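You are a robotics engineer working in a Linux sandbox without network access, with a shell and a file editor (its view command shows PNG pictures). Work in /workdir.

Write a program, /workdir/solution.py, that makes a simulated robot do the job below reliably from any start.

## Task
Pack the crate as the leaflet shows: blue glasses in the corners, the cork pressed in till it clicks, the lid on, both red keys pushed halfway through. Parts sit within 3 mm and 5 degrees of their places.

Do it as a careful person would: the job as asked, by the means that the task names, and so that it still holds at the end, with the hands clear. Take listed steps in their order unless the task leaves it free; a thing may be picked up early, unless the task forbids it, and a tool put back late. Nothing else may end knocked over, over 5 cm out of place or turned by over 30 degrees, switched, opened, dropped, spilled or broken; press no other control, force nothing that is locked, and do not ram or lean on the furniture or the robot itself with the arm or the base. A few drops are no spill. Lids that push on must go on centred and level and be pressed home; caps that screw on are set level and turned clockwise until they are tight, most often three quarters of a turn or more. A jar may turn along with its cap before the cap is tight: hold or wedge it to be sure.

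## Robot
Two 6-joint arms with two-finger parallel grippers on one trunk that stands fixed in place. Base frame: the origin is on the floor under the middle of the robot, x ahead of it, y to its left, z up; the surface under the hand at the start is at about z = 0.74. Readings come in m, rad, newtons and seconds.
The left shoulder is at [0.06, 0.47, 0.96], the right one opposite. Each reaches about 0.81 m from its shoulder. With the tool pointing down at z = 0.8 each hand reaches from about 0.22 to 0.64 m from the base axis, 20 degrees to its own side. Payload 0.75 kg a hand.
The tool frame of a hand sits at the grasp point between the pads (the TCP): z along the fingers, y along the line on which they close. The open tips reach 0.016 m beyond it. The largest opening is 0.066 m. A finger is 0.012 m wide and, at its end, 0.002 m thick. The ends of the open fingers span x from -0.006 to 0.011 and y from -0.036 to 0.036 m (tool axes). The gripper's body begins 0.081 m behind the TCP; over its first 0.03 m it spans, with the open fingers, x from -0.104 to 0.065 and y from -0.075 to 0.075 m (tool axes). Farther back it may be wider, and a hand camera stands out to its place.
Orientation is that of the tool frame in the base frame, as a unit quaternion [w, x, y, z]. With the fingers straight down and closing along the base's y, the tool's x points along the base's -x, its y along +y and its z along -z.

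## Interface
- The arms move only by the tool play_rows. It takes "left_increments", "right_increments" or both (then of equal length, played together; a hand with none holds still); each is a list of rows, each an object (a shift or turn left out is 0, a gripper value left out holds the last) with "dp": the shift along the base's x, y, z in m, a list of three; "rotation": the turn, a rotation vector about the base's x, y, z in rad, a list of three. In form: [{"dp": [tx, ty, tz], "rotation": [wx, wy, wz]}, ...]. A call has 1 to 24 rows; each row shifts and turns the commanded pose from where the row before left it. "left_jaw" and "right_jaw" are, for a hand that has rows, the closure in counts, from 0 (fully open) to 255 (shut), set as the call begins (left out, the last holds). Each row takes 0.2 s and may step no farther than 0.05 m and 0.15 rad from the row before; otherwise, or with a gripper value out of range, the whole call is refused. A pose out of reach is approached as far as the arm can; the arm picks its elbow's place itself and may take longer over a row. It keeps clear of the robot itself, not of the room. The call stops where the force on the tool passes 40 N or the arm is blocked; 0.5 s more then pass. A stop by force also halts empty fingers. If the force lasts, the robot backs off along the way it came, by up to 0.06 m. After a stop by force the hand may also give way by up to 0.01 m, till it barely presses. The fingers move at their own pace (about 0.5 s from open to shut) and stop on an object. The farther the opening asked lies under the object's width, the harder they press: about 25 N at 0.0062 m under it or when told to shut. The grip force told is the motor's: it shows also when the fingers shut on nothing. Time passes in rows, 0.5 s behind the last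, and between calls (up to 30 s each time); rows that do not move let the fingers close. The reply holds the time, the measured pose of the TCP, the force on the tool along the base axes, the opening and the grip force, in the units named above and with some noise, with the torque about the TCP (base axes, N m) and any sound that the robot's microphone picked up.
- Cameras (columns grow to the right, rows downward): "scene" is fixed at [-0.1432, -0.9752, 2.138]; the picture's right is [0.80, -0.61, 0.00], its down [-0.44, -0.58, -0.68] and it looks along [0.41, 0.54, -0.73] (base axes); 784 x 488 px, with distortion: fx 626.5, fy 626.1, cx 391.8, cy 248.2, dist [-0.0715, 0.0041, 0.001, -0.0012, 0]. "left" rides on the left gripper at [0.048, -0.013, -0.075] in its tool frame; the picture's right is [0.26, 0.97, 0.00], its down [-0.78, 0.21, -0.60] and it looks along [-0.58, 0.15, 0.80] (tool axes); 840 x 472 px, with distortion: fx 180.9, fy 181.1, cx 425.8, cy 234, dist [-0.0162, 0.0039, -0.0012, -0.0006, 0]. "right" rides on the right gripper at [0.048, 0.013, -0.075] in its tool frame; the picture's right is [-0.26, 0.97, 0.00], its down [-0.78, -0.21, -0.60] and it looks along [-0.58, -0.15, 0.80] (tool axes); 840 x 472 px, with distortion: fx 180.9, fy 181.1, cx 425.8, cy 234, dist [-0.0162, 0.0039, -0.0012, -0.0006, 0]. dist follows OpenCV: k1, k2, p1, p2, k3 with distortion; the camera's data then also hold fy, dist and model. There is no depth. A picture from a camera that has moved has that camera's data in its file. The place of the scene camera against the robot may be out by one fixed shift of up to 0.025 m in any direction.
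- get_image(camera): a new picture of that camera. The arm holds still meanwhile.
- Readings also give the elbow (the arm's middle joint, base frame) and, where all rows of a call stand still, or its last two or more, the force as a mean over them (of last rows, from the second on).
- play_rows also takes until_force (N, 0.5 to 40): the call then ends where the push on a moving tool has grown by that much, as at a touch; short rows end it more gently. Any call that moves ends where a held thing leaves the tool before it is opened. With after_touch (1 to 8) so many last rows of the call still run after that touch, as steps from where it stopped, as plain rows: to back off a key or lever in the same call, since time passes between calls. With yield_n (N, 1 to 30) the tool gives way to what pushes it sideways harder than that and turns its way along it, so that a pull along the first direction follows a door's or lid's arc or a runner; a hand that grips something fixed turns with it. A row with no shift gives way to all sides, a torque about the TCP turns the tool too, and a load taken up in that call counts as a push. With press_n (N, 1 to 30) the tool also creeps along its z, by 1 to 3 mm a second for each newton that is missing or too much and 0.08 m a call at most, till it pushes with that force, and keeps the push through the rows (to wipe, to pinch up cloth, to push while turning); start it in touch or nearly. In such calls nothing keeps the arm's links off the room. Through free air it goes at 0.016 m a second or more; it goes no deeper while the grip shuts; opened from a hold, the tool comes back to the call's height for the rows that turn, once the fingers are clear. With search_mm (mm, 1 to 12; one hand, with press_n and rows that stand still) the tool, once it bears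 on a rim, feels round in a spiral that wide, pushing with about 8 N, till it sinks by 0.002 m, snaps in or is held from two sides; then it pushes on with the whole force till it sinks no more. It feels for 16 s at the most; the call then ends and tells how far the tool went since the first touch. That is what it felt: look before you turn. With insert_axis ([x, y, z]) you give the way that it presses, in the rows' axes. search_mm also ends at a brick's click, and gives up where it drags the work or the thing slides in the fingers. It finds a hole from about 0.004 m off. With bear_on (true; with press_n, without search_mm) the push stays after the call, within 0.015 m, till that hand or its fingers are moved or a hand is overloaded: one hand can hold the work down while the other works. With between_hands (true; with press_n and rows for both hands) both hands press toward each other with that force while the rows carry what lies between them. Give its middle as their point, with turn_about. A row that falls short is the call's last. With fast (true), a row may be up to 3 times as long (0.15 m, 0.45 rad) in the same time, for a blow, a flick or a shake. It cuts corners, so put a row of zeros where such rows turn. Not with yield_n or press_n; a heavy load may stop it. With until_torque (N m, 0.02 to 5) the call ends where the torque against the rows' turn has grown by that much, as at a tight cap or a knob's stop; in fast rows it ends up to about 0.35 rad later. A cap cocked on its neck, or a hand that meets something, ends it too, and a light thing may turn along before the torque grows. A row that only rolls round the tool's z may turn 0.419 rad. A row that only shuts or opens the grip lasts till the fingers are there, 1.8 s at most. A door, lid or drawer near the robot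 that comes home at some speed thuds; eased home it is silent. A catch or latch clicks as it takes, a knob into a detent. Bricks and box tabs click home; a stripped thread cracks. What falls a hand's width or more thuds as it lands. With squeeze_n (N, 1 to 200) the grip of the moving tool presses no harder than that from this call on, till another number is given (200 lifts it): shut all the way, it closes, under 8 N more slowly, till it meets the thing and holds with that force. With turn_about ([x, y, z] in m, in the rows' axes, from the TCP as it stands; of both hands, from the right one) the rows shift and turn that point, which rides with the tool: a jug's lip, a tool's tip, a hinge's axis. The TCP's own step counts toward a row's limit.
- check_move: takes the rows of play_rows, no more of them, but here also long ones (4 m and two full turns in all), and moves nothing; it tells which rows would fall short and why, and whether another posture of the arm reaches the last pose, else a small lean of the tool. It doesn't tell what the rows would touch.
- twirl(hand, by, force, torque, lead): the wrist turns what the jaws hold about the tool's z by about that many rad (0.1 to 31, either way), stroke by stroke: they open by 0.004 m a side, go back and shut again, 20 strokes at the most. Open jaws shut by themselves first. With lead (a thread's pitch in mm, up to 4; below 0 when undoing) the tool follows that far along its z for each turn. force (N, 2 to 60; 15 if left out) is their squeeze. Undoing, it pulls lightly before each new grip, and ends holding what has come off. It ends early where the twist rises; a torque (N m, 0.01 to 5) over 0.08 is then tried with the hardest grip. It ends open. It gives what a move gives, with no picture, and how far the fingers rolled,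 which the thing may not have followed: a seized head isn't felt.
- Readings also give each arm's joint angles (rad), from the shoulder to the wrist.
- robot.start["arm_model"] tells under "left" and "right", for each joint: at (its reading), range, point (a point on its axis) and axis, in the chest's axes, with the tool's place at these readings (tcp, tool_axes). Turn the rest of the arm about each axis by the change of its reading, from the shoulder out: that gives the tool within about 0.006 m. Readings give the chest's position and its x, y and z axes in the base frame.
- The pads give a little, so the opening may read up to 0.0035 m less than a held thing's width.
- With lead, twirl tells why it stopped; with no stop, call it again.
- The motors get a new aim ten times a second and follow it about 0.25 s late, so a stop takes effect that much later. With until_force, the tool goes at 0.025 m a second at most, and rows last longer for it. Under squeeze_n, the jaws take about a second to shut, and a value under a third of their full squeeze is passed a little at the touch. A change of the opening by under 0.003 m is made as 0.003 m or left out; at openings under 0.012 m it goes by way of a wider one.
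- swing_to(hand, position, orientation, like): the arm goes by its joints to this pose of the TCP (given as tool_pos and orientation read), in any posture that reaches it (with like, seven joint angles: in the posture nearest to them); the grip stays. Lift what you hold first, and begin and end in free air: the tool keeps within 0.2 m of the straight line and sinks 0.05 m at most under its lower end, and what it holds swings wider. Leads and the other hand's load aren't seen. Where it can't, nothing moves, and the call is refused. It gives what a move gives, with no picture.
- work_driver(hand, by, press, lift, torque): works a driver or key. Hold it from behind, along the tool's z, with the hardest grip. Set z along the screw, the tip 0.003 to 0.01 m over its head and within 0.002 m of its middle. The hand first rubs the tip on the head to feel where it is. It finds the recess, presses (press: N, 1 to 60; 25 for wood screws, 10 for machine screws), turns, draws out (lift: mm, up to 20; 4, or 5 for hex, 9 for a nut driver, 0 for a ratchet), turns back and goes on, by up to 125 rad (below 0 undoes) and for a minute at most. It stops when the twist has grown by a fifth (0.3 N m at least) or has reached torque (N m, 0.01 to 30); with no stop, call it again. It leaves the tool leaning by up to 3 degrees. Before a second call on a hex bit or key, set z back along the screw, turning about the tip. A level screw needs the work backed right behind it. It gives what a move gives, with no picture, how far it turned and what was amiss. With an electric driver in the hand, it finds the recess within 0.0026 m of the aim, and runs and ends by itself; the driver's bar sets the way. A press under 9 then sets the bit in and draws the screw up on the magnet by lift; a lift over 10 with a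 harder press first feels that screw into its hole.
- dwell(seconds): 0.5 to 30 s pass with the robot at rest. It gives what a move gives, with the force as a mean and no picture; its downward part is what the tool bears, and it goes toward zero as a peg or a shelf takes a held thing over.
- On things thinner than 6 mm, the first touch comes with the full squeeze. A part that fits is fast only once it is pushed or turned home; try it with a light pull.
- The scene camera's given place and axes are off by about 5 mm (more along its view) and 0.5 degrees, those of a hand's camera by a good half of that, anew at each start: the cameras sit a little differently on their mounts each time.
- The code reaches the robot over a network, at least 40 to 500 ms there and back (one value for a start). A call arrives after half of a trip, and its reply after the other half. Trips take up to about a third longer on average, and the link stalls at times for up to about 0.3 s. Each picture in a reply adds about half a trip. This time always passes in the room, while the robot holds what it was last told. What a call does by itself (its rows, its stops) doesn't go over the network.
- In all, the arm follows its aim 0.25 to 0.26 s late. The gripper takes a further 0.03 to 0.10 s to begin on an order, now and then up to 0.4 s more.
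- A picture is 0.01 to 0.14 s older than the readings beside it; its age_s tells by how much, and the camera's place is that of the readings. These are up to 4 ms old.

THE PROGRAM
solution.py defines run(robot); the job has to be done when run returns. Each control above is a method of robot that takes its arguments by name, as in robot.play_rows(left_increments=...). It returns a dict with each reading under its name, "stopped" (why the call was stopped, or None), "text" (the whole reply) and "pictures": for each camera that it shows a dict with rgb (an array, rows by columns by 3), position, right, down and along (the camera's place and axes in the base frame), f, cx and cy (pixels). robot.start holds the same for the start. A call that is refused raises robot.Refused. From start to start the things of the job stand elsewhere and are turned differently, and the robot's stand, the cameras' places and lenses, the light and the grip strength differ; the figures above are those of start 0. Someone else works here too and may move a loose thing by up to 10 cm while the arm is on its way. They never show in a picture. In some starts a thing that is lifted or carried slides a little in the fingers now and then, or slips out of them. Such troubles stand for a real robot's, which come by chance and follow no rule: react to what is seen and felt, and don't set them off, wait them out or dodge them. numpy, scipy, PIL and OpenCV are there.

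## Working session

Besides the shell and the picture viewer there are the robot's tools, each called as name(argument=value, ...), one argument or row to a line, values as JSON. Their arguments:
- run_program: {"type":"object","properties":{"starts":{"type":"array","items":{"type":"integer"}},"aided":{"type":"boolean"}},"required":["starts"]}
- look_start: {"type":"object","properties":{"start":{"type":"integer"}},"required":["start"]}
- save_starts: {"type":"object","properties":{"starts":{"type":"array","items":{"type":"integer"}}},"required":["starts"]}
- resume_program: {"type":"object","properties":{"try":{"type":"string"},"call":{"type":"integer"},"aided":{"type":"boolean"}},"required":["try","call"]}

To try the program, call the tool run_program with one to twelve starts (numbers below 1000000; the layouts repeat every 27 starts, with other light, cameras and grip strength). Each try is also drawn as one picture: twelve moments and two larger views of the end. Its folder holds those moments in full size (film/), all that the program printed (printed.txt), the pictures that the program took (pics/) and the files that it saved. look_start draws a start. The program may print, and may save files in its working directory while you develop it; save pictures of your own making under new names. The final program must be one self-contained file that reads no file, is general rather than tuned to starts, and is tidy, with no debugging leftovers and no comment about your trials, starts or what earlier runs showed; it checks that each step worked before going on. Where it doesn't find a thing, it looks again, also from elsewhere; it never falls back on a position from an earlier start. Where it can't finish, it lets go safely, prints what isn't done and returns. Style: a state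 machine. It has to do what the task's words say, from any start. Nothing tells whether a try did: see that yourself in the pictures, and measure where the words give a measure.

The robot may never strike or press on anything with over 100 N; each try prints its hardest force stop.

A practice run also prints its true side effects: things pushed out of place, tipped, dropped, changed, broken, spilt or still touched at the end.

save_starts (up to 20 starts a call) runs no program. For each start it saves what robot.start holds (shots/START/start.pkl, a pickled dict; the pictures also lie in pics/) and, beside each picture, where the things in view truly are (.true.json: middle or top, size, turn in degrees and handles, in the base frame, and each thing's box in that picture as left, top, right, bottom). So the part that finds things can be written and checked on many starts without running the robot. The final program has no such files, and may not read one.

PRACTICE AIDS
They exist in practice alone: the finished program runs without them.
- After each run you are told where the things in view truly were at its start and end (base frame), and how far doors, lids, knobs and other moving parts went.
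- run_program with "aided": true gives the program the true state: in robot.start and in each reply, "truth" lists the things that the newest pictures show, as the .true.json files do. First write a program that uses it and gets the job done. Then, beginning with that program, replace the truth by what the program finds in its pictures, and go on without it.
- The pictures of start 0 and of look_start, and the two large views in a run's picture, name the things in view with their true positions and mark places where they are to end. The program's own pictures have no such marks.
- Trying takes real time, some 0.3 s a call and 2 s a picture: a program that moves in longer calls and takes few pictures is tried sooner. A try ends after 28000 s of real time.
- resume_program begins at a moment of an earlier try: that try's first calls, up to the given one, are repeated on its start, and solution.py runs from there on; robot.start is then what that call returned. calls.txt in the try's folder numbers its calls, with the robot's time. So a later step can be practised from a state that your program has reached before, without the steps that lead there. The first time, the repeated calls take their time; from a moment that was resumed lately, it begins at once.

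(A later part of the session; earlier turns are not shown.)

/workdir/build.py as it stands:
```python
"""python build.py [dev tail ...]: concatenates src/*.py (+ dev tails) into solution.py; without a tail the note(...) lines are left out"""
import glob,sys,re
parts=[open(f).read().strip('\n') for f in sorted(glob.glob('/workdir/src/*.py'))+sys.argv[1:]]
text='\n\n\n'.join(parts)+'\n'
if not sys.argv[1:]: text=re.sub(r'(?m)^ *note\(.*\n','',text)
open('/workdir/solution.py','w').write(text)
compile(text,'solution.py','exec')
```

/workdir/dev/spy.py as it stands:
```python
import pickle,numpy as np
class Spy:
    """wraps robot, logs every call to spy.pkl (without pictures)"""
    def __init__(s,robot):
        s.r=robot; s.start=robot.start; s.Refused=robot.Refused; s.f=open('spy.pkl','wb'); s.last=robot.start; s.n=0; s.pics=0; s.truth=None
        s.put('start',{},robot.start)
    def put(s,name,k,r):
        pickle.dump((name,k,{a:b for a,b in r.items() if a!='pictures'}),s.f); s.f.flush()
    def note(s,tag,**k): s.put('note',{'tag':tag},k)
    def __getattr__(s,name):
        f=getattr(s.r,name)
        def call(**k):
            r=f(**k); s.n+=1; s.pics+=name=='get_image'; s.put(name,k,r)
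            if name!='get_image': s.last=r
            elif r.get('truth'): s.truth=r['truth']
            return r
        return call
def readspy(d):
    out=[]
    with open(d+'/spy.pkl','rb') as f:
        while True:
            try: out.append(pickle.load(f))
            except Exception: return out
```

```bash
cd /workdir; cat src/i_scout.py src/a_head.py
```

```text
# ---------------------------------------------------------------- finding things

OUTLOOKS = ((0.6, 0.38), (0.33, 0.34), (0.33, 0.06), (0.55, 0.05))
RACKED = [(kind, frame((x * MM, 0, BOARD * MM)))
          for kind, x in zip([Kinds.slots_up] * 2 + [Kinds.slots_down] * 2, RACK_SLOTS)]


def levelled(pose):
    return flat(*pose[:2, 3], TABLE, yaw_of(pose))


def settled(pose):
    """The pose turned so that the axis which is most nearly plumb is plumb."""
    axis = pose[:3, abs(pose[2, :3]).argmax()]
    return stepped(pose, np.r_[0, 0, 0, np.arccos(min(abs(axis[2]), 1)) * unit(np.cross(axis * axis[2], EZ))])


class Scout:
    """Calibrates the arms, finds the things and keeps their poses up to date."""

    def __init__(self, pilot):
        self.pilot, self.arms, self.world = pilot, pilot.arms, pilot.world
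        self.calibration = None
        self.effort = 0  # the more searches have failed, the more spots are tried, and the less proof will do

    def look_over(self, arm, turned=0.0):
        """Views of an arm's half of the table."""
        return [view for x, y in OUTLOOKS
                for view in self.pilot.look_at(arm, (x, y * arm.side, TABLE), 0.28, turned * arm.side)]

    def look_round(self, arm, point, turned):
        """Views of the table round a point."""
        if size((point - arm.shoulder)[:2]) > 0.72:
            return []
        target = np.array([*point[:2], TABLE]) + 0.05 * about_z(arm.heading(point))[:, 0]
        return [view for aside in (-30 * DEG, 30 * DEG)
                for view in self.pilot.look_at(arm, target, 0.28, turned + aside)]

    # -- calibration

    def survey(self, turned):
        """Measures both arms' errors against the crate; enters the crate, the rack and the leaflet. Gives the views."""
        self.world.things, self.calibration, views = self.world.all(Kinds.stand), Calibration(self.arms), []
        for arm in self.arms:
            own = self.look_over(arm, turned)
            measure_mount(arm, own)
            own = [arm.place_view(view, view.joints, view.opening) for view in own]
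            matches = self.world.candidates(Kinds.crate, Chart(own, TABLE + 23 * MM), own, 3, (), rough=True)
            note("crate", arm.hand, np.array([m.support * 100 for m in matches]))
            if not matches or matches[0].support < 0.6:
                raise Trouble("the crate is not in sight")
            pose, view = matches[0].pose, matches[0].views[0]
            if not self.calibration.landmarks:
                self.calibration.landmarks.append(nearest_alike(Kinds.crate, levelled(pose), np.eye(4)))
            self.sight(view, nearest_alike(Kinds.crate, pose, self.calibration.landmarks[0]), 0.3)
            tour = self.tour(arm, ((35, -30, 0), (35, 60, 20), (-35, 30, 0), (-35, -70, -20)))
            if len(tour) < 2:
                raise Trouble("the crate has been moved")
            views += own + tour
        if not (self.tour(self.arms[0], ((0, 0, 0),)) or self.tour(self.arms[0], ((20, 30, 0),))):
            raise Trouble("the crate has been moved")
        views = [view.arm.place_view(view, view.joints, view.opening) for view in views]
        self.world.add(Kinds.crate, self.calibration.landmarks[0])
        rack = self.world.add(Kinds.rack, flat(0, 0))
        for kind, slot in RACKED:
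            self.world.add(kind, slot, rack)
        if not self.refind(rack, views):
            raise Trouble("the rack is not in sight")
        self.find_leaflet(views)
        return views

    def sight(self, view, pose, doubt):
        """Adds a view of the crate near a pose to the calibration, if it shows there."""
        seen, root, fit = self.calibration.locate(view, CRATE, pose, doubt * np.r_[[5 * MM] * 3, [1.5 * DEG] * 3])
        note("sight", round(fit.support, 2), fit.x[:3] / MM, fit.x[3:] / DEG)
        if fit.support > 0.64:
            self.calibration.add(view, seen, root)
        return fit.support > 0.64

    def tour(self, arm, angles):
        """Sights the crate from several sides; gives the views that showed it."""
        views = []
        for angle in angles:
            pose = self.calibration.landmarks[-1]
            views += [view for view in self.pilot.look_at(arm, pose[:3, 3] + 0.04 * EZ, 0.22, *np.array(angle) * DEG)
                      if self.sight(view, pose, 1.0)]
        return views

    def recalibrate(self, crate):
        """Refines the arms' errors with the empty crate at a new place."""
        self.calibration.landmarks.append(crate.pose)
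        for arm in self.arms:
            self.tour(arm, ((0, 0, 0), (30, 50, 0)))
        crate.put(self.calibration.landmarks[-1])

    # -- searching

    def find_leaflet(self, views):
        spread = np.array([25 * MM, 35 * MM, 1 * MM, 0.2 * DEG, 1 * DEG, 4 * DEG])
        x, y = self.world.one(Kinds.crate).pose[:2, 3]
        matches = [self.world.match(Kinds.leaflet, flat(x + 0.2, y + aside), views, spread, self.world.things, 6)
                   for aside in (-0.1, 0, 0.07, 0.14, 0.21)]
        match = max(matches, key=merit)
        note("leaflet", round(match.support, 2), match.pose[:3, 3] / MM)
        if match.support > 0.5:
            self.world.add(Kinds.leaflet, match.pose)

    def find_tray(self):
        """Enters the tray, if the glasses stand in two rows of four."""
        points = np.array([thing.middle[:2] for thing in self.world.all(Kinds.blue, Kinds.orange)], np.float32)
        if len(points) > 5:
            middle, sides, angle = cv2.minAreaRect(points)
            if size(np.sort(sides) - (0.066, 0.198)) < 0.02:
                self.world.add(Kinds.tray, flat(*middle, yaw=(angle + 90 * (sides[0] > sides[1])) * DEG))

    def refind(self, thing, views):
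        """Searches the views for the crate or the rack, with what sits in it."""
        group, kind = self.world.whole(thing)
        others = [other for other in self.world.apart_from(thing) if other.parent is not thing]
        level = 16 if thing.kind is Kinds.rack else LID_TOP if group[-1].kind is Kinds.lid else WALL_TOP
        matches = self.world.candidates(kind, Chart(views, TABLE + level * MM), views, 3, others)
        note("refind", kind.name, np.array([m.support * 100 for m in matches[:5]]), matches and matches[0].pose[:3, 3] / MM)
        if matches and matches[0].support > 0.56:
            thing.put(nearest_alike(kind, levelled(matches[0].pose), thing.pose))
            return True
        return False

    def enter(self, kind, places, matches, hints=()):
        """Enters convincing matches as things, as long as the places lack some. Less will do at a hinted pose."""
        need = max(kind.proof[0] - min(0.03 * self.effort, 0.1), 0.42)
        for match in sorted(matches, key=merit, reverse=True):
            middle = apply(match.pose, kind.shape.middle)
            known = [thing for thing in self.world.things if thing.kind not in (Kinds.rack, Kinds.tray)]
            expected = any(size(apply(hint, kind.shape.middle) - middle) < 6 * MM for hint in hints)
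            if (kind in self.world.missing(places) and match.support > need - 0.1 and kind.tinted(match)
                    and all(thing.shape.distance(apply(inverse(thing.pose), [middle]))[0] > 3 * MM for thing in known)
                    and self.world.evidence(kind, match) > (0.4 if expected else need)):
                thing = self.world.add(kind, match.pose)
                thing.put(squared(kind, match.pose), self.world.under(middle))
                thing.astray = not expected
                note("found", kind.name, round(match.support, 2), round(match.tint, 2), middle / MM, round(tilt_of(match.pose) / DEG), expected)

    def take_stock(self, views):
        """Checks the things that the views should show; forgets those that have gone, but seeks the crate and rack."""
        def in_sight(thing):
            others = self.world.apart_from(*self.world.whole(thing)[0])
            return any(size(thing.middle - view.pose[:3, 3]) < 0.36
                       and shown(view, thing.shape, thing.pose, others) > 0.4 for view in views)

        loose = [thing for thing in self.world.apart_from(*self.world.all(Kinds.stand, Kinds.tray, Kinds.leaflet))
                 if not (thing.place or thing.tight or thing.parent in self.arms)]
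        gone = [thing for thing in loose if in_sight(thing) and not self.track(thing, views, 1.5)]
        for thing in gone:
            if thing.kind not in (Kinds.crate, Kinds.rack):
                self.world.forget(thing)
        for thing in self.world.all(Kinds.crate, Kinds.rack):
            if thing in gone:
                self.refind(thing, views)

    def find_missing(self, places, views):
        """Looks for a thing for each place that has none yet."""
        chart, crate, rack = Chart(views), self.world.one(Kinds.crate), self.world.one(Kinds.rack)
        for kind, count in self.world.missing(places).items():
            hints = [crate.pose @ places[0].pose] if places[0].kind is kind else []
            hints += [rack.pose @ slot for other, slot in RACKED if other is kind]
            matches = [self.world.match(kind, hint, views, kind.spread, self.world.things) for hint in hints]
            if kind in (Kinds.slots_up, Kinds.slots_down) and kind in self.world.lost:
                matches += self.world.dropped(kind, views)
            self.enter(kind, places, matches, hints)
            if kind in self.world.missing(places):
                tries = count + 4 + 2 * self.effort
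                self.enter(kind, places, self.world.candidates(kind, chart, views, tries, self.world.things))
        if not self.world.all(Kinds.tray):
            self.find_tray()

    def find_fallen(self, places, views):
        """Looks for missing things in any pose: on the table, and on top of the crate."""
        top = LID_TOP if any(lid.place for lid in self.world.all(Kinds.lid)) else WALL_TOP
        charts = [Chart(views, TABLE + (ground + 16) * MM) for ground in (0, top) if self.world.missing(places)]
        for kind, count in self.world.missing(places).items():
            tries = count + 2 + self.effort
            matches = [match for chart in charts for match in self.world.fallen(kind, chart, views, tries)]
            self.enter(kind, places, matches)

    # -- measuring

    def track(self, thing, views, doubt=1.0, each=0.0):
        """Brings a thing's pose up to date; tells whether it is still there. `each` is the least support per view."""
        thing = thing.parent if thing.tight else thing
        group, kind = self.world.whole(thing)
        tipped = is_tipped(thing.pose)
        turns = [4 * DEG] * 3 if tipped else [kind.wobble / 2] * 2 + [2 * DEG if kind.period else 0.1 * DEG]
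        spread = doubt * np.array([3.5 * MM, 3.5 * MM, (2.5 if tipped else 1.5) * MM, *turns])
        unsure = tipped or kind.rests[1:] and thing.parent is not self.world.one(Kinds.crate)
        others = self.world.apart_from(*group)
        if kind.shape is CORK:
            matches = self.world.tumbled(thing, views, spread, others)
        else:
            matches = [self.world.match(kind, pose, views, spread, others)
                       for pose in (kind.guesses(thing.pose) if unsure else [thing.pose])]
        match = max(matches, key=lambda match: merit(match) + 0.03 * (match.pose[:3, 2] @ thing.pose[:3, 2] > 0.9))
        note("  track", kind.name, *[round(m.support, 2) for m in matches], "tint", round(match.tint, 2), match.count, difference(match.pose, thing.pose) / U)
        tint = 0.72 if kind.shape is CORK else 0.2 if match.support > 0.55 else 0.45
        support = 0.56 if kind.shape.radius > 0.05 else 0.42
        if match.support < support or match.tint < tint or min(match.supports) < each:
            return False
        pose = squared(kind, match.pose)
        lies_flat = thing.kind is Kinds.key and size(difference(settled(pose), pose)[3:]) < 5 * DEG
        thing.put(settled(pose) if lies_flat else pose, thing.parent)
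        return True

    def compare(self, thing, views, pivot, spread):
        """Fits a thing and the crate at once.

        Gives the crate's pose as the first view has it, or None if the thing does not show.
        """
        crate = self.world.one(Kinds.crate)
        group, whole = self.world.whole(crate, thing)
        loose = [other for other in self.world.apart_from(thing, *group) if other.parent is crate]
        centre, pose = frame(crate.middle), thing.pose
        shift = np.array([2 * MM, 2 * MM, 1.5 * MM, 0.4 * DEG, 0.4 * DEG, 0.7 * DEG])
        hiding, about = [in_view(view, loose) for view in views], inverse(centre) @ crate.pose

        def poses(x):
            return pivot @ nudge(x[:6]) @ inverse(pivot) @ pose, centre @ nudge(x[6:12]) @ about

        def scene(x):
            mine, its = poses(x)
            parts = []
            for k, view in enumerate(views):
                back = inverse(centre @ nudge(x[12:] * k) @ inverse(centre) @ view.pose)
                a, b = (thing.shape, back @ mine), (whole.shape, back @ its)
                parts += [(view, *a, [b] + hiding[k]), (view, *b, [a] + hiding[k])]
            return parts

        def hunted(x, scale):
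            """The numbers with those of the thing replaced by the outcome of a search."""
            sights = [(view, shape, seen @ inverse(pose) @ pivot, inverse(pivot) @ pose, others)
                      for view, shape, seen, others in scene(x)[::2]]
            return np.r_[hunt(sights, scale * spread, thing.kind.tint, 300)[0], x[6:]]

        start = np.zeros(18)
        its = [(view, shape, seen @ inverse(about), about, others) for view, shape, seen, others in scene(start)[1::2]]
        each = [hunt([sight], shift, None, 200)[0] for sight in its]
        apart = hunted(np.r_[start[:6], each[0], each[0] - each[-1]], np.array([0.7, 0.5, 0.6, 0.3, 0.15, 0.2]))
        together = hunted(np.r_[start[:6], hunt(its, shift, None, 150)[0], start[12:]], 1)
        fits = [Fit(scene, np.r_[1.5 * spread, 1.5 * shift, shift], x).refine((3, 2)) for x in (start, apart, together)]
        fit = max(fits, key=lambda fit: sum(fit.supports) - 0.03 * (fit is fits[-1])).refine((2,))
        counts = np.array([trace.count for trace in fit.traces]).reshape(-1, 2) + 1e-6
        supports = (np.reshape(fit.supports, (-1, 2)) * counts).sum(0) / counts.sum(0)
        note("  compare", *["%d/%d" % (100 * s, t.count) for s, t in zip(fit.supports, fit.traces)], *(fit.x.reshape(3, 6) / np.repeat([MM, DEG], 3)))
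        if supports[1] < 0.52:
            raise Trouble("the crate is not where it was")
        if supports[0] < 0.5:
            return None
        found, seen = poses(fit.x)
        crate.put(levelled(seen))
        thing.put(found if thing.parent in self.arms else crate.pose @ inverse(seen) @ found, thing.parent)
        return seen
"""Packs the crate of the cordial set as its leaflet shows."""
from collections import namedtuple
from copy import copy
from functools import cached_property, lru_cache
from itertools import chain, product

import cv2
import numpy as np
from scipy.optimize import least_squares
from scipy.spatial import ConvexHull, cKDTree
from scipy.spatial.transform import Rotation

MM = 1e-3
DEG = np.pi / 180
TABLE = 0.74
HANDS = ("left", "right")
EZ = np.array([0.0, 0.0, 1.0])


class Trouble(Exception):
    """A step did not work; the state machine decides what follows."""


# ---------------------------------------------------------------- geometry


def turn(vector):
    """Rotation matrix of a rotation vector."""
    return cv2.Rodrigues(np.asarray(vector, float))[0]


def turn_of(matrix):
    """Rotation vector of a rotation matrix."""
    return Rotation.from_matrix(matrix[:3, :3]).as_rotvec()


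def frame(position=(0, 0, 0), rotation=None):
    pose = np.eye(4)
    pose[:3, 3] = position
    if rotation is not None:
        pose[:3, :3] = rotation
    return pose


def flat(x, y, z=TABLE, yaw=0.0):
    """Pose of an upright thing."""
    return frame((x, y, z), turn(yaw * EZ))


def inverse(pose):
    back = pose[:3, :3].T
    return frame(-back @ pose[:3, 3], back)


def apply(pose, points):
    return np.asarray(points) @ pose[:3, :3].T + pose[:3, 3]


def nudge(step):
    """Pose of six numbers: a shift and a rotation vector."""
    return frame(step[:3], turn(step[3:6]))


def shifted(pose, shift):
    return frame(pose[:3, 3] + shift, pose[:3, :3])


def difference(pose, other):
    """Shift and turn, in the outer axes, that lead from `other` to `pose`."""
    return np.r_[pose[:3, 3] - other[:3, 3], turn_of(pose[:3, :3] @ other[:3, :3].T)]


def stepped(pose, step):
    """The pose after a shift and a turn about its own origin, in the outer axes."""
    return frame(pose[:3, 3] + step[:3], turn(step[3:6]) @ pose[:3, :3])


def yaw_of(pose):
    return np.arctan2(pose[1, 0], pose[0, 0])


def tilt_of(pose):
    return np.arccos(np.clip(pose[2, 2], -1, 1))


def wrap(angle, period=2 * np.pi):
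    return (angle + period / 2) % period - period / 2


def unit(vector):
    return vector / np.maximum(np.linalg.norm(vector, axis=-1, keepdims=True), 1e-12)


def size(vector):
    return float(np.linalg.norm(vector))
```

```bash
cd /workdir; cat src/h_plan.py
```

```text
# ---------------------------------------------------------------- grasps and plans

CRUISE = TABLE + 0.13
Grasp = namedtuple("Grasp", "pose held width opening cost edgewise sliding", defaults=[False, False])
Place = namedtuple("Place", "kind pose entry")
Plan = namedtuple("Plan", "cost arm thing grasp goal place")


def grasps_at(points, headings, leans, width, opening, cost=0.0, twist=0.0, base=np.eye(4)):
    """Tool poses in a thing's axes, and its pose in the tool's once the fingers have shut and turned it by `twist`.

    Lengths are in millimetres and angles in degrees.
    """
    def tool(point, heading, lean):
        axes = pointing(heading * DEG, lean * DEG)
        return base @ frame(np.array(point) * MM - axes @ PAD, axes)

    return [Grasp(tool(point, heading + twist, lean), inverse(tool(point, heading, lean)),
                  width * MM, opening * MM, cost + ((lean - 5) / 25) ** 2)
            for point, heading, lean in product(points, headings, leans)]


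def handle_grasps(alongs, height, leans):
    """Grasps of the lid's handle; the fingers may turn the lid as they shut."""
    return [grasp for twist, along in product(range(-36, 37, 12), alongs)
            for grasp in grasps_at([(along, 0, height)], (0, 180), leans, 18, 40 + abs(twist) / 2,
                                   (twist / 15) ** 2 + min(abs(along), 15) / 4, twist)]


def sliding_grasps_of(thing):
    """The ways to hold the crate, the rack or the lid to slide it over the table."""
    grasps = {Kinds.crate: grasps_at([(-85.5, 0, 44), (85.5, 0, 44)], (90, -90), range(0, 45, 5), 9, 28),
              Kinds.rack: grasps_at([(x, 0, 17) for x in RACK_SLOTS], (90, -90), range(0, 35, 10), 16, 28),
              Kinds.lid: handle_grasps((-38, -24, 24, 38), 26, range(30, 64, 4))}
    return [grasp._replace(sliding=True) for grasp in grasps[thing.kind]]


def grasps_of(thing, neck_leans=(0, 10, 20)):
    """The ways to hold a thing for its place, deep in the fingers if there is room."""
    kind, all_round = thing.kind, range(0, 360, 15)
    if kind is Kinds.key:
        ends = [(0, -17, 0), (0, 17, 0)] if thing.pose[2, 2] > 0.7 else []
        return grasps_at(ends, (90, -90), range(-20, 50, 10), 12, 30)
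    if kind is Kinds.lid:
        return handle_grasps((-10, 0, 10), 23, range(0, 54, 4))
    if kind in (Kinds.flask, Kinds.corked, Kinds.cork):
        return grasps_at([(0, 0, 15 if kind is Kinds.cork else 52.5)], all_round, neck_leans, 24.8, 43)
    if kind.shape is GLASS:
        return [grasp for height, opening, cost in ((50, 56, 0), (58, 56, 3), (58, 49, 5))
                for grasp in grasps_at([(0, 0, height)], all_round, range(0, 45, 10), 40.5, opening, cost)]
    return [grasp for height, cost in ((25, 0), (30, 2))
            for grasp in grasps_at([(0, 0, height)], (90, -90), range(-20, 45, 10), 3, 20, cost)]


def rough_grasps_of(thing):
    """The ways to hold a thing from above however it lies, to move it somewhere handier or to turn it over."""
    kind, tilt, leans = thing.kind, np.arctan2(-thing.pose[2, 0], thing.pose[2, 2]), range(-45, 55, 5)
    if kind is Kinds.key:
        upright = thing.pose[2, 2] > 0.7
        base = np.eye(4) if upright else frame(rotation=about_y(-np.pi / 2))
        grasps = grasps_at([(0, 0, 2)], (0, 180), leans, 54, 66, 0.5, base=base)
        for twist in range(-45, 46, 15):
            grasps += grasps_at([(0, 0, 0)], (90, -90), (-30, -15, *range(0, 55, 5)), 12 if upright else 16,
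                                32 + abs(twist) / 3, (twist / 25) ** 2, twist, base)
        return grasps
    if not is_tipped(thing.pose) or kind is Kinds.lid:
        return grasps_of(thing, range(-40, 41, 10))
    if kind.period:
        base = frame(kind.shape.middle, about_y(-np.pi / 2))
        return [grasp._replace(edgewise=True)
                for along, lean, opening in product((-44, 44, -72, 72), range(0, 45, 10), (56, 49))
                for grasp in grasps_at([(0, along, 2 + 5 * np.sin(lean * DEG))], (90, -90), [lean], 42, opening,
                                       lean / 8 + (abs(along) - 44) / 8 + (56 - opening) / 4, base=base)]
    girths = ([(24, 38, 0.3), (36, 39, 0), (48, 40, 0.3), (58, 41, 1)] if kind.shape is GLASS
              else [(12, 24.8, 0)] if kind is Kinds.cork else [(24, 46.6, 0), (52, 24.8, 2)])
    twists = range(0, 180, 30) if is_inverted(thing.pose) else [0]
    return [grasp for (height, width, cost), (spare, tight), twist in product(girths, ((15, 0), (7, 2)), twists)
            for grasp in grasps_at([(0, 0, 0)], (0, 180), leans, width, width + spare,
                                   cost + tight, twist, frame(height * MM * EZ, about_y(-tilt)))]


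def places_in_crate():
    """What goes where, in the leaflet's order. `entry` leads from a place to where the part comes free."""
    def place(kind, x, y, z, entry, yaw=0.0):
        return Place(kind, flat(x * MM, y * MM, z * MM, yaw), np.array(entry) * MM)

    over_walls = (0, 0, WALL_TOP - FLOOR)
    return [*(place(Kinds.slots_up, a * PITCH / 2, 0, FLOOR, over_walls) for a in (1, -1)),
            *(place(Kinds.slots_down, 0, a * PITCH / 2, FLOOR, over_walls, np.pi / 2) for a in (-1, 1)),
            place(Kinds.flask, 0, 0, FLOOR, over_walls),
            place(Kinds.cork, 0, 0, FLOOR + CORK_SEAT, (0, 0, 8)),
            *(place(Kinds.blue, a * PITCH, b * PITCH, FLOOR, over_walls) for b, a in product((1, -1), repeat=2)),
            *(place(Kinds.orange, a * PITCH, b * PITCH, FLOOR, over_walls)
              for a, b in ((0, 1), (1, 0), (0, -1), (-1, 0))),
            place(Kinds.lid, 0, 0, POST_SHOULDER, (0, 0, POST_TOP - POST_SHOULDER)),
            *(place(Kinds.key, 0, a * TENON, LID_TOP + 8, (0, -a * 35, 0)) for a in (-1, 1))]


def alike(kind, pose):
    """The poses in which a thing fills the same place."""
    return [pose @ flat(0, 0, 0, yaw) for yaw in np.arange(0, 2 * np.pi - 1e-6, kind.period or 15 * DEG)]


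def clearance(tool, opening, things, level=TABLE, most=8 * MM):
    """The room round a hand. Its body must keep farther off than its fingers."""
    for shape, spare in ((fingers(round(opening / MM)), 0), (HAND_BODY, 6 * MM)):
        most = min(most, foot(shape, tool) - level - 2 * spare + 2 * MM)
        for thing in things:
            if most > 0:
                most = gap(shape, tool, thing.shape, thing.pose, most + spare) - spare
    return most


def upward(tool):
    """The way up that keeps a thing midway between the fingers."""
    return unit(EZ - tool[2, 1] * tool[:3, 1])


def hand_at(pose, opening):
    return [Part(fingers(round(opening / MM)), pose), Part(HAND_BODY, pose)]


def release_opening(grasp, place):
    """How far the fingers open to let go; in the crate there is little room."""
    return max(grasp.width + 7 * MM, 14 * MM) if place else grasp.opening


class Planner:
    """Picks the arm and the grasp by which a thing gets to one of several poses with the most ease and room."""

    def __init__(self, arms, world):
        self.arms, self.world = arms, world
        self.shunned = []  # arms and tool poses with which a grasp has failed

    def station(self, arm, tool, opening, offsets, things, level=TABLE):
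        """The cost of being at a pose and at some offsets from it."""
        poses = [shifted(tool, offset) for offset in ((0, 0, 0), *offsets)]
        strain = max(arm.strain(pose) for pose in poses)
        room = min(clearance(pose, opening, things, level) for pose in poses) if np.isfinite(strain) else 0
        return strain + (8 * MM / room - 1) if room > 1.2 * MM else np.inf

    def pick(self, arm, thing, grasp):
        """The cost of getting the fingers round a thing. As a last resort they may roll a toppled neighbour aside."""
        tool = thing.pose @ grasp.pose
        if gap(HAND_BODY, tool, thing.shape, thing.pose, 4 * MM) < 4 * MM:
            return np.inf
        others, turned = self.world.apart_from(thing), tool @ grasp.held
        jostles = size(difference(turned, thing.pose)[3:]) > DEG and any(
            gap(thing.shape, turned, other.shape, other.pose, 2 * MM) < 2 * MM
            for other in others if other is not thing.parent)
        firm = [other for other in others if other.kind.period or not is_tipped(other.pose)]
        holder = hand_at(thing.parent.pose, thing.parent.opening) if thing.parent in self.arms else []
        level, above = min(foot(thing.shape, thing.pose), TABLE), [0.03 * upward(tool)]
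        cost = self.station(arm, tool, grasp.opening, above, others + holder, level)
        if np.isinf(cost) and firm != others:
            if clearance(shifted(tool, 9 * MM * EZ), grasp.opening, others, level) > 0:
                cost = 10 + self.station(arm, tool, grasp.opening, above, firm + holder, level)
        return cost + 4 * jostles

    def plan(self, thing, goals, grasps, place=None):
        """The best plan, or None.

        `goals` are pairs of a pose and its own cost. A held thing is taken over only with the grasps given.
        """
        options = [(0, 0, arm, thing.grasp._replace(held=thing.local)) for arm in self.arms if thing.parent is arm]
        for arm, grasp in product([arm for arm in self.arms if not self.world.load(arm)], grasps):
            tool = thing.pose @ grasp.pose
            failures = sum(other is arm and size(difference(pose, tool)[3:]) < 25 * DEG for other, pose in self.shunned)
            cost = grasp.cost + 2 * failures
            options.append((cost + arm.strain(tool), cost, arm, grasp))
        others = [other for other in self.world.apart_from(thing) if other.parent is not thing]
        entry = self.world.one(Kinds.crate).pose[:3, :3] @ place.entry if place else np.zeros(3)
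        way_in = [entry + 0.025 * EZ, entry] + [entry / 3, entry * 2 / 3] * bool(size(entry) > 2 * entry[2])
        best, known, poses = Plan(np.inf, *[None] * 5), {}, np.reshape([goal for goal, _ in goals], (-1, 4, 4))
        for bound, cost, arm, grasp in sorted(options, key=lambda option: option[0]):
            if bound >= best.cost:
                break
            ends, opening = poses @ inverse(grasp.held), release_opening(grasp, place)
            level = abs(ends[:, 2, 1]) < np.where(poses[:, 2, 3] > CRUISE, 0.8, 0.3)
            sound = np.flatnonzero(level & (ends[:, 2, 2] < -0.4))
            if len(sound) and thing.parent is not arm:
                cost += self.pick(arm, thing, grasp)
            for end, (goal, extra) in ((ends[k], goals[k]) for k in sound):
                if cost + extra < best.cost:
                    key = (arm, opening, (end.round(3) + 0.0).tobytes())
                    if key not in known:
                        known[key] = self.station(arm, end, opening, way_in, others)
                    if cost + extra + known[key] < best.cost:
                        best = Plan(cost + extra + known[key], arm, thing, grasp, goal, place)
        return best if best.arm else None


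# ---------------------------------------------------------------- getting about


class Pilot:
    """Moves the hands over the things on the table, and takes pictures."""

    def __init__(self, arms, world):
        self.arms, self.world = arms, world

    def parts(self, arm, pose):
        """The hand and its load as shapes, with the tool at a pose."""
        load = self.world.load(arm)
        return hand_at(pose, arm.opening) + ([Part(load.shape, pose @ load.local)] if load else [])

    def lowest(self, arm, pose):
        """The lowest point of the hand and its load, which may hang a little askew."""
        load = self.world.load(arm)
        heights = [foot(*part) for part in self.parts(arm, pose)]
        return min(*heights, heights[-1] - 0.1 * load.shape.radius if load else np.inf)

    def room(self, arm, pose, most):
        """The distance from a hand and its load to the other hand and the leaflet."""
        other = arm.other
        around = self.parts(other, other.pose) + [(thing.shape, thing.pose) for thing in self.world.all(Kinds.leaflet)]
        return min(gap(*part, *obstacle, most) for part in self.parts(arm, pose) for obstacle in around)

    def raised(self, arm, pose, reach=0.596):
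        """A pose lifted clear of everything on the table, and drawn in where that takes it out of reach."""
        pose = shifted(pose, max(CRUISE - self.lowest(arm, pose), 0) * EZ)
        outward = unit((apply(pose, -WRIST * EZ) - arm.shoulder) * (1, 1, 0))
        return shifted(pose, -1.1 * max(arm.stretch(pose) - reach, 0) * outward)

    def rise(self, arm):
        """Lifts a hand straight up, slowly if it reaches far; by the shoulder alone where the wrist cannot follow."""
        pose, pace = self.raised(arm, arm.pose), 0.01 if arm.stretch(arm.pose) > 0.55 else 0.02
        lift = pose[2, 3] - arm.pose[2, 3]
        if lift > 8 * MM:
            arm.follow(arm.straight(pose, pace) or arm.sweep(arm.joints, arm.joints - np.eye(6)[1] * lift / 0.35))

    def route(self, arm, goal):
        """The readings on a way over to above the goal, and the room that it leaves."""
        start, goal, routes = arm.pose, self.raised(arm, goal), []
        for via in ([], [start], [goal], [start, goal]):
            stops = [arm.solve(pose, 0.605) for pose in [self.raised(arm, pose, 0.48) for pose in via] + [goal]]
            if any(joints is None for joints in stops):
                continue
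            path = [joints for a, b in zip([arm.joints] + stops, stops) for joints in arm.sweep(a, b)]
            lifted = [arm.solve(self.raised(arm, arm.pose_at(joints), 0.6), 0.605) for joints in path]
            path = [old if new is None or size(new - old) > 0.5 else new for old, new in zip(path, lifted)]
            routes.append((min(self.room(arm, arm.pose_at(joints), 25 * MM) for joints in path), path))
            if routes[-1][0] >= min(self.room(arm, start, 25 * MM), self.room(arm, goal, 25 * MM)) - 1 * MM:
                break
        return max(routes, key=lambda route: route[0], default=(0, None))

    def travel(self, arm, goal, insist=True):
        """Goes up, and over to above the goal; the other hand makes way if need be."""
        self.rise(arm)
        if arm.calls > 25:
            arm.swing(arm.joints)
        room, path = self.route(arm, goal)
        if room < 10 * MM and insist:
            self.park(arm.other, False)
            room, path = self.route(arm, goal)
        if room <= 0:
            raise Trouble(f"there is no free way for the {arm.hand} hand")
        arm.follow(path)

    def home(self, arm):
        """The pose in which a hand waits; a load stays about level."""
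        lean = min(np.arccos(-arm.pose[2, 2]), 40 * DEG) if self.world.load(arm) else 10 * DEG
        return frame((0.39 + 0.1 * np.sin(lean - 10 * DEG), 0.45 * arm.side, 0.98), pointing(0, lean))

    def park(self, arm, insist=True):
        if size(difference(self.home(arm), arm.pose)[:3]) > 0.03:
            self.travel(arm, self.home(arm), insist)

    def viewpoint(self, arm, target, distance, turned=0.0, roll=0.0, aside=0.0):
        """A pose from which the camera sees a point, as steeply and from as near that distance as may be."""
        least, best = np.inf, None
        for lean, factor, extra in product(np.arange(10, 55, 5) * DEG, (1, 1.13, 1.27, 1.42, 1.6), (0, -0.3, 0.3)):
            axes = pointing(arm.heading(target) + turned + extra, lean, roll)
            sight = factor * distance * unit(np.array([-0.1, np.tan(aside), 1]))
            pose = frame(target - axes @ (arm.mount[:3, 3] + sight), axes)
            cost = lean / (15 * DEG) + 6 * (factor - 1) + 2 * abs(extra) + 0.5 * arm.strain(pose)
            if cost < least and self.lowest(arm, pose) > CRUISE and self.room(arm, pose, 0.03) >= 0.03:
                least, best = cost, pose
        return best

    def post(self, arm, thing, tools):
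        """Takes an idle hand to where it best sees what the other one holds at the first of some poses."""
        worker, view = arm.other, copy(arm.view)
        busy = [part for tool in tools for part in self.parts(worker, tool)]
        pose = tools[0] @ thing.local
        target = apply(pose, thing.shape.middle)
        hiding = busy[:2] + [(other.shape, other.pose) for other in self.world.things
                             if size(other.middle - target) < 0.15 and other is not thing]
        view.screens = [(fingers(round(arm.opening / MM)), inverse(arm.mount))]
        own = unit(target - apply(tools[0], worker.mount[:3, 3]))

        def worth(tool):
            strain, back = arm.strain(tool), inverse(tool @ arm.mount)
            if strain > 3 or (abs(view.project(apply(back, target)) - view.centre + (0, 100)) > (330, 110)).any():
                return 0
            count = Trace(view, thing.shape, back @ pose, [(shape, back @ at) for shape, at in hiding], 4.0).count
            return count * (1.1 - (own @ unit(target - inverse(back)[:3, 3])) ** 2) / (1 + 0.1 * strain)

        options = [(1.4 * worth(arm.pose), arm.pose)]
        for bearing, distance, aside, lean in product(np.arange(-150, 151, 20) * DEG, (0.17, 0.21, 0.25, 0.29),
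                                                      (-1, 0, 1), (15 * DEG, 40 * DEG)):
            bearing += arm.heading(target)
            axes = pointing(bearing + aside * 50 * DEG, lean)
            tool = self.raised(arm, frame(target - distance * about_z(bearing)[:, 0] - axes @ arm.mount[:3, 3], axes))
            options.append((worth(tool), tool))
        for value, tool in sorted(options, key=lambda option: -option[0]):
            gaps = (gap(*part, *obstacle, 0.035) for part in self.parts(arm, tool) for obstacle in busy)
            if value > 0 and min(gaps) >= 0.035:
                if tool is options[0][1]:
                    return True
                room, path = self.route(arm, tool)
                if room >= 20 * MM:
                    arm.follow(path)
                    return True
        return False

    def look(self, arm):
        view, other = arm.look(), arm.other
        view.screens += [(shape, inverse(view.pose) @ pose) for shape, pose in self.parts(other, other.pose)[:2]]
        return view

    def look_at(self, arm, target, distance, *angles):
        """A list of one view of a point, or of none if no pose gives one."""
        self.park(arm.other)
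        pose = self.viewpoint(arm, np.array(target), distance, *angles)
        if pose is None:
            return []
        self.travel(arm, pose)
        return [self.look(arm)]
```

```bash
cd /workdir; python build.py; python dev/unused.py; wc -l solution.py; awk 'length>120' solution.py | wc -l; grep -nE "open\(|print\(|note\(|truth|pickle|import os" solution.py; ls runs/024_start190; cat dev/st.py | head -40; cp solution.py bak/solution_ctx12_a.py
```

```text
once: ['numpy']
outline {'eye'}
undefined set()
attrs never read set()
2361 lines; >120: 0 >140: 0
2360 solution.py
0
1094:    def footprint(self, points, middle, cells):
1107:            covered = self.footprint(apply(thing.pose, thing.shape.vertices), self.places[tuple(middle)], self.CELLS)
1112:            inner = self.footprint(apply(flat(0, 0, 0, yaw) @ rest, kind.shape.vertices), 0, [width] * 2)
1887:                print("trouble:", trouble)
1895:            print(f"not done: the {place.kind.name} is not in its place")
calls.txt
ck
film
film.png
log.txt
pics
printed.txt
solution.py
spy.pkl
import sys,glob,re,numpy as np,collections
np.set_printoptions(precision=1,suppress=True,linewidth=200)
R=collections.defaultdict(list)
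for d in sorted(glob.glob(f'/workdir/runs/{sys.argv[1]}_*')):
    last={}; redo=0
    for l in open(d+'/log.txt'):
        m=re.search(r'TRUE (.*?) \[([^\]]*)\] yaw (\S+) tilt (\S+)',l)
        if m:
            p=np.array(m[2].split(),float); n=m[1]
            g=np.array([27.5,27.5]) if 'divider' in n else np.array([55,94.5]) if 'key' in n else np.array([55,55])
            k=np.round(p[:2]/g); e=p[:2]-k*g; key=(n,*k); redo+=key in last; last[key]=e
    for k,e in last.items(): R[k[0]].append(np.hypot(*e))
    print(d[-8:],len(last),'redo',redo,'worst %.1f'%max(np.hypot(*e) for e in last.values()),[(k[0][:6],e) for k,e in last.items() if np.hypot(*e)>2.2])
for k,v in R.items(): print(k,len(v),'rms %.2f max %.1f'%(np.sqrt(np.mean(np.square(v))),max(v)))
```

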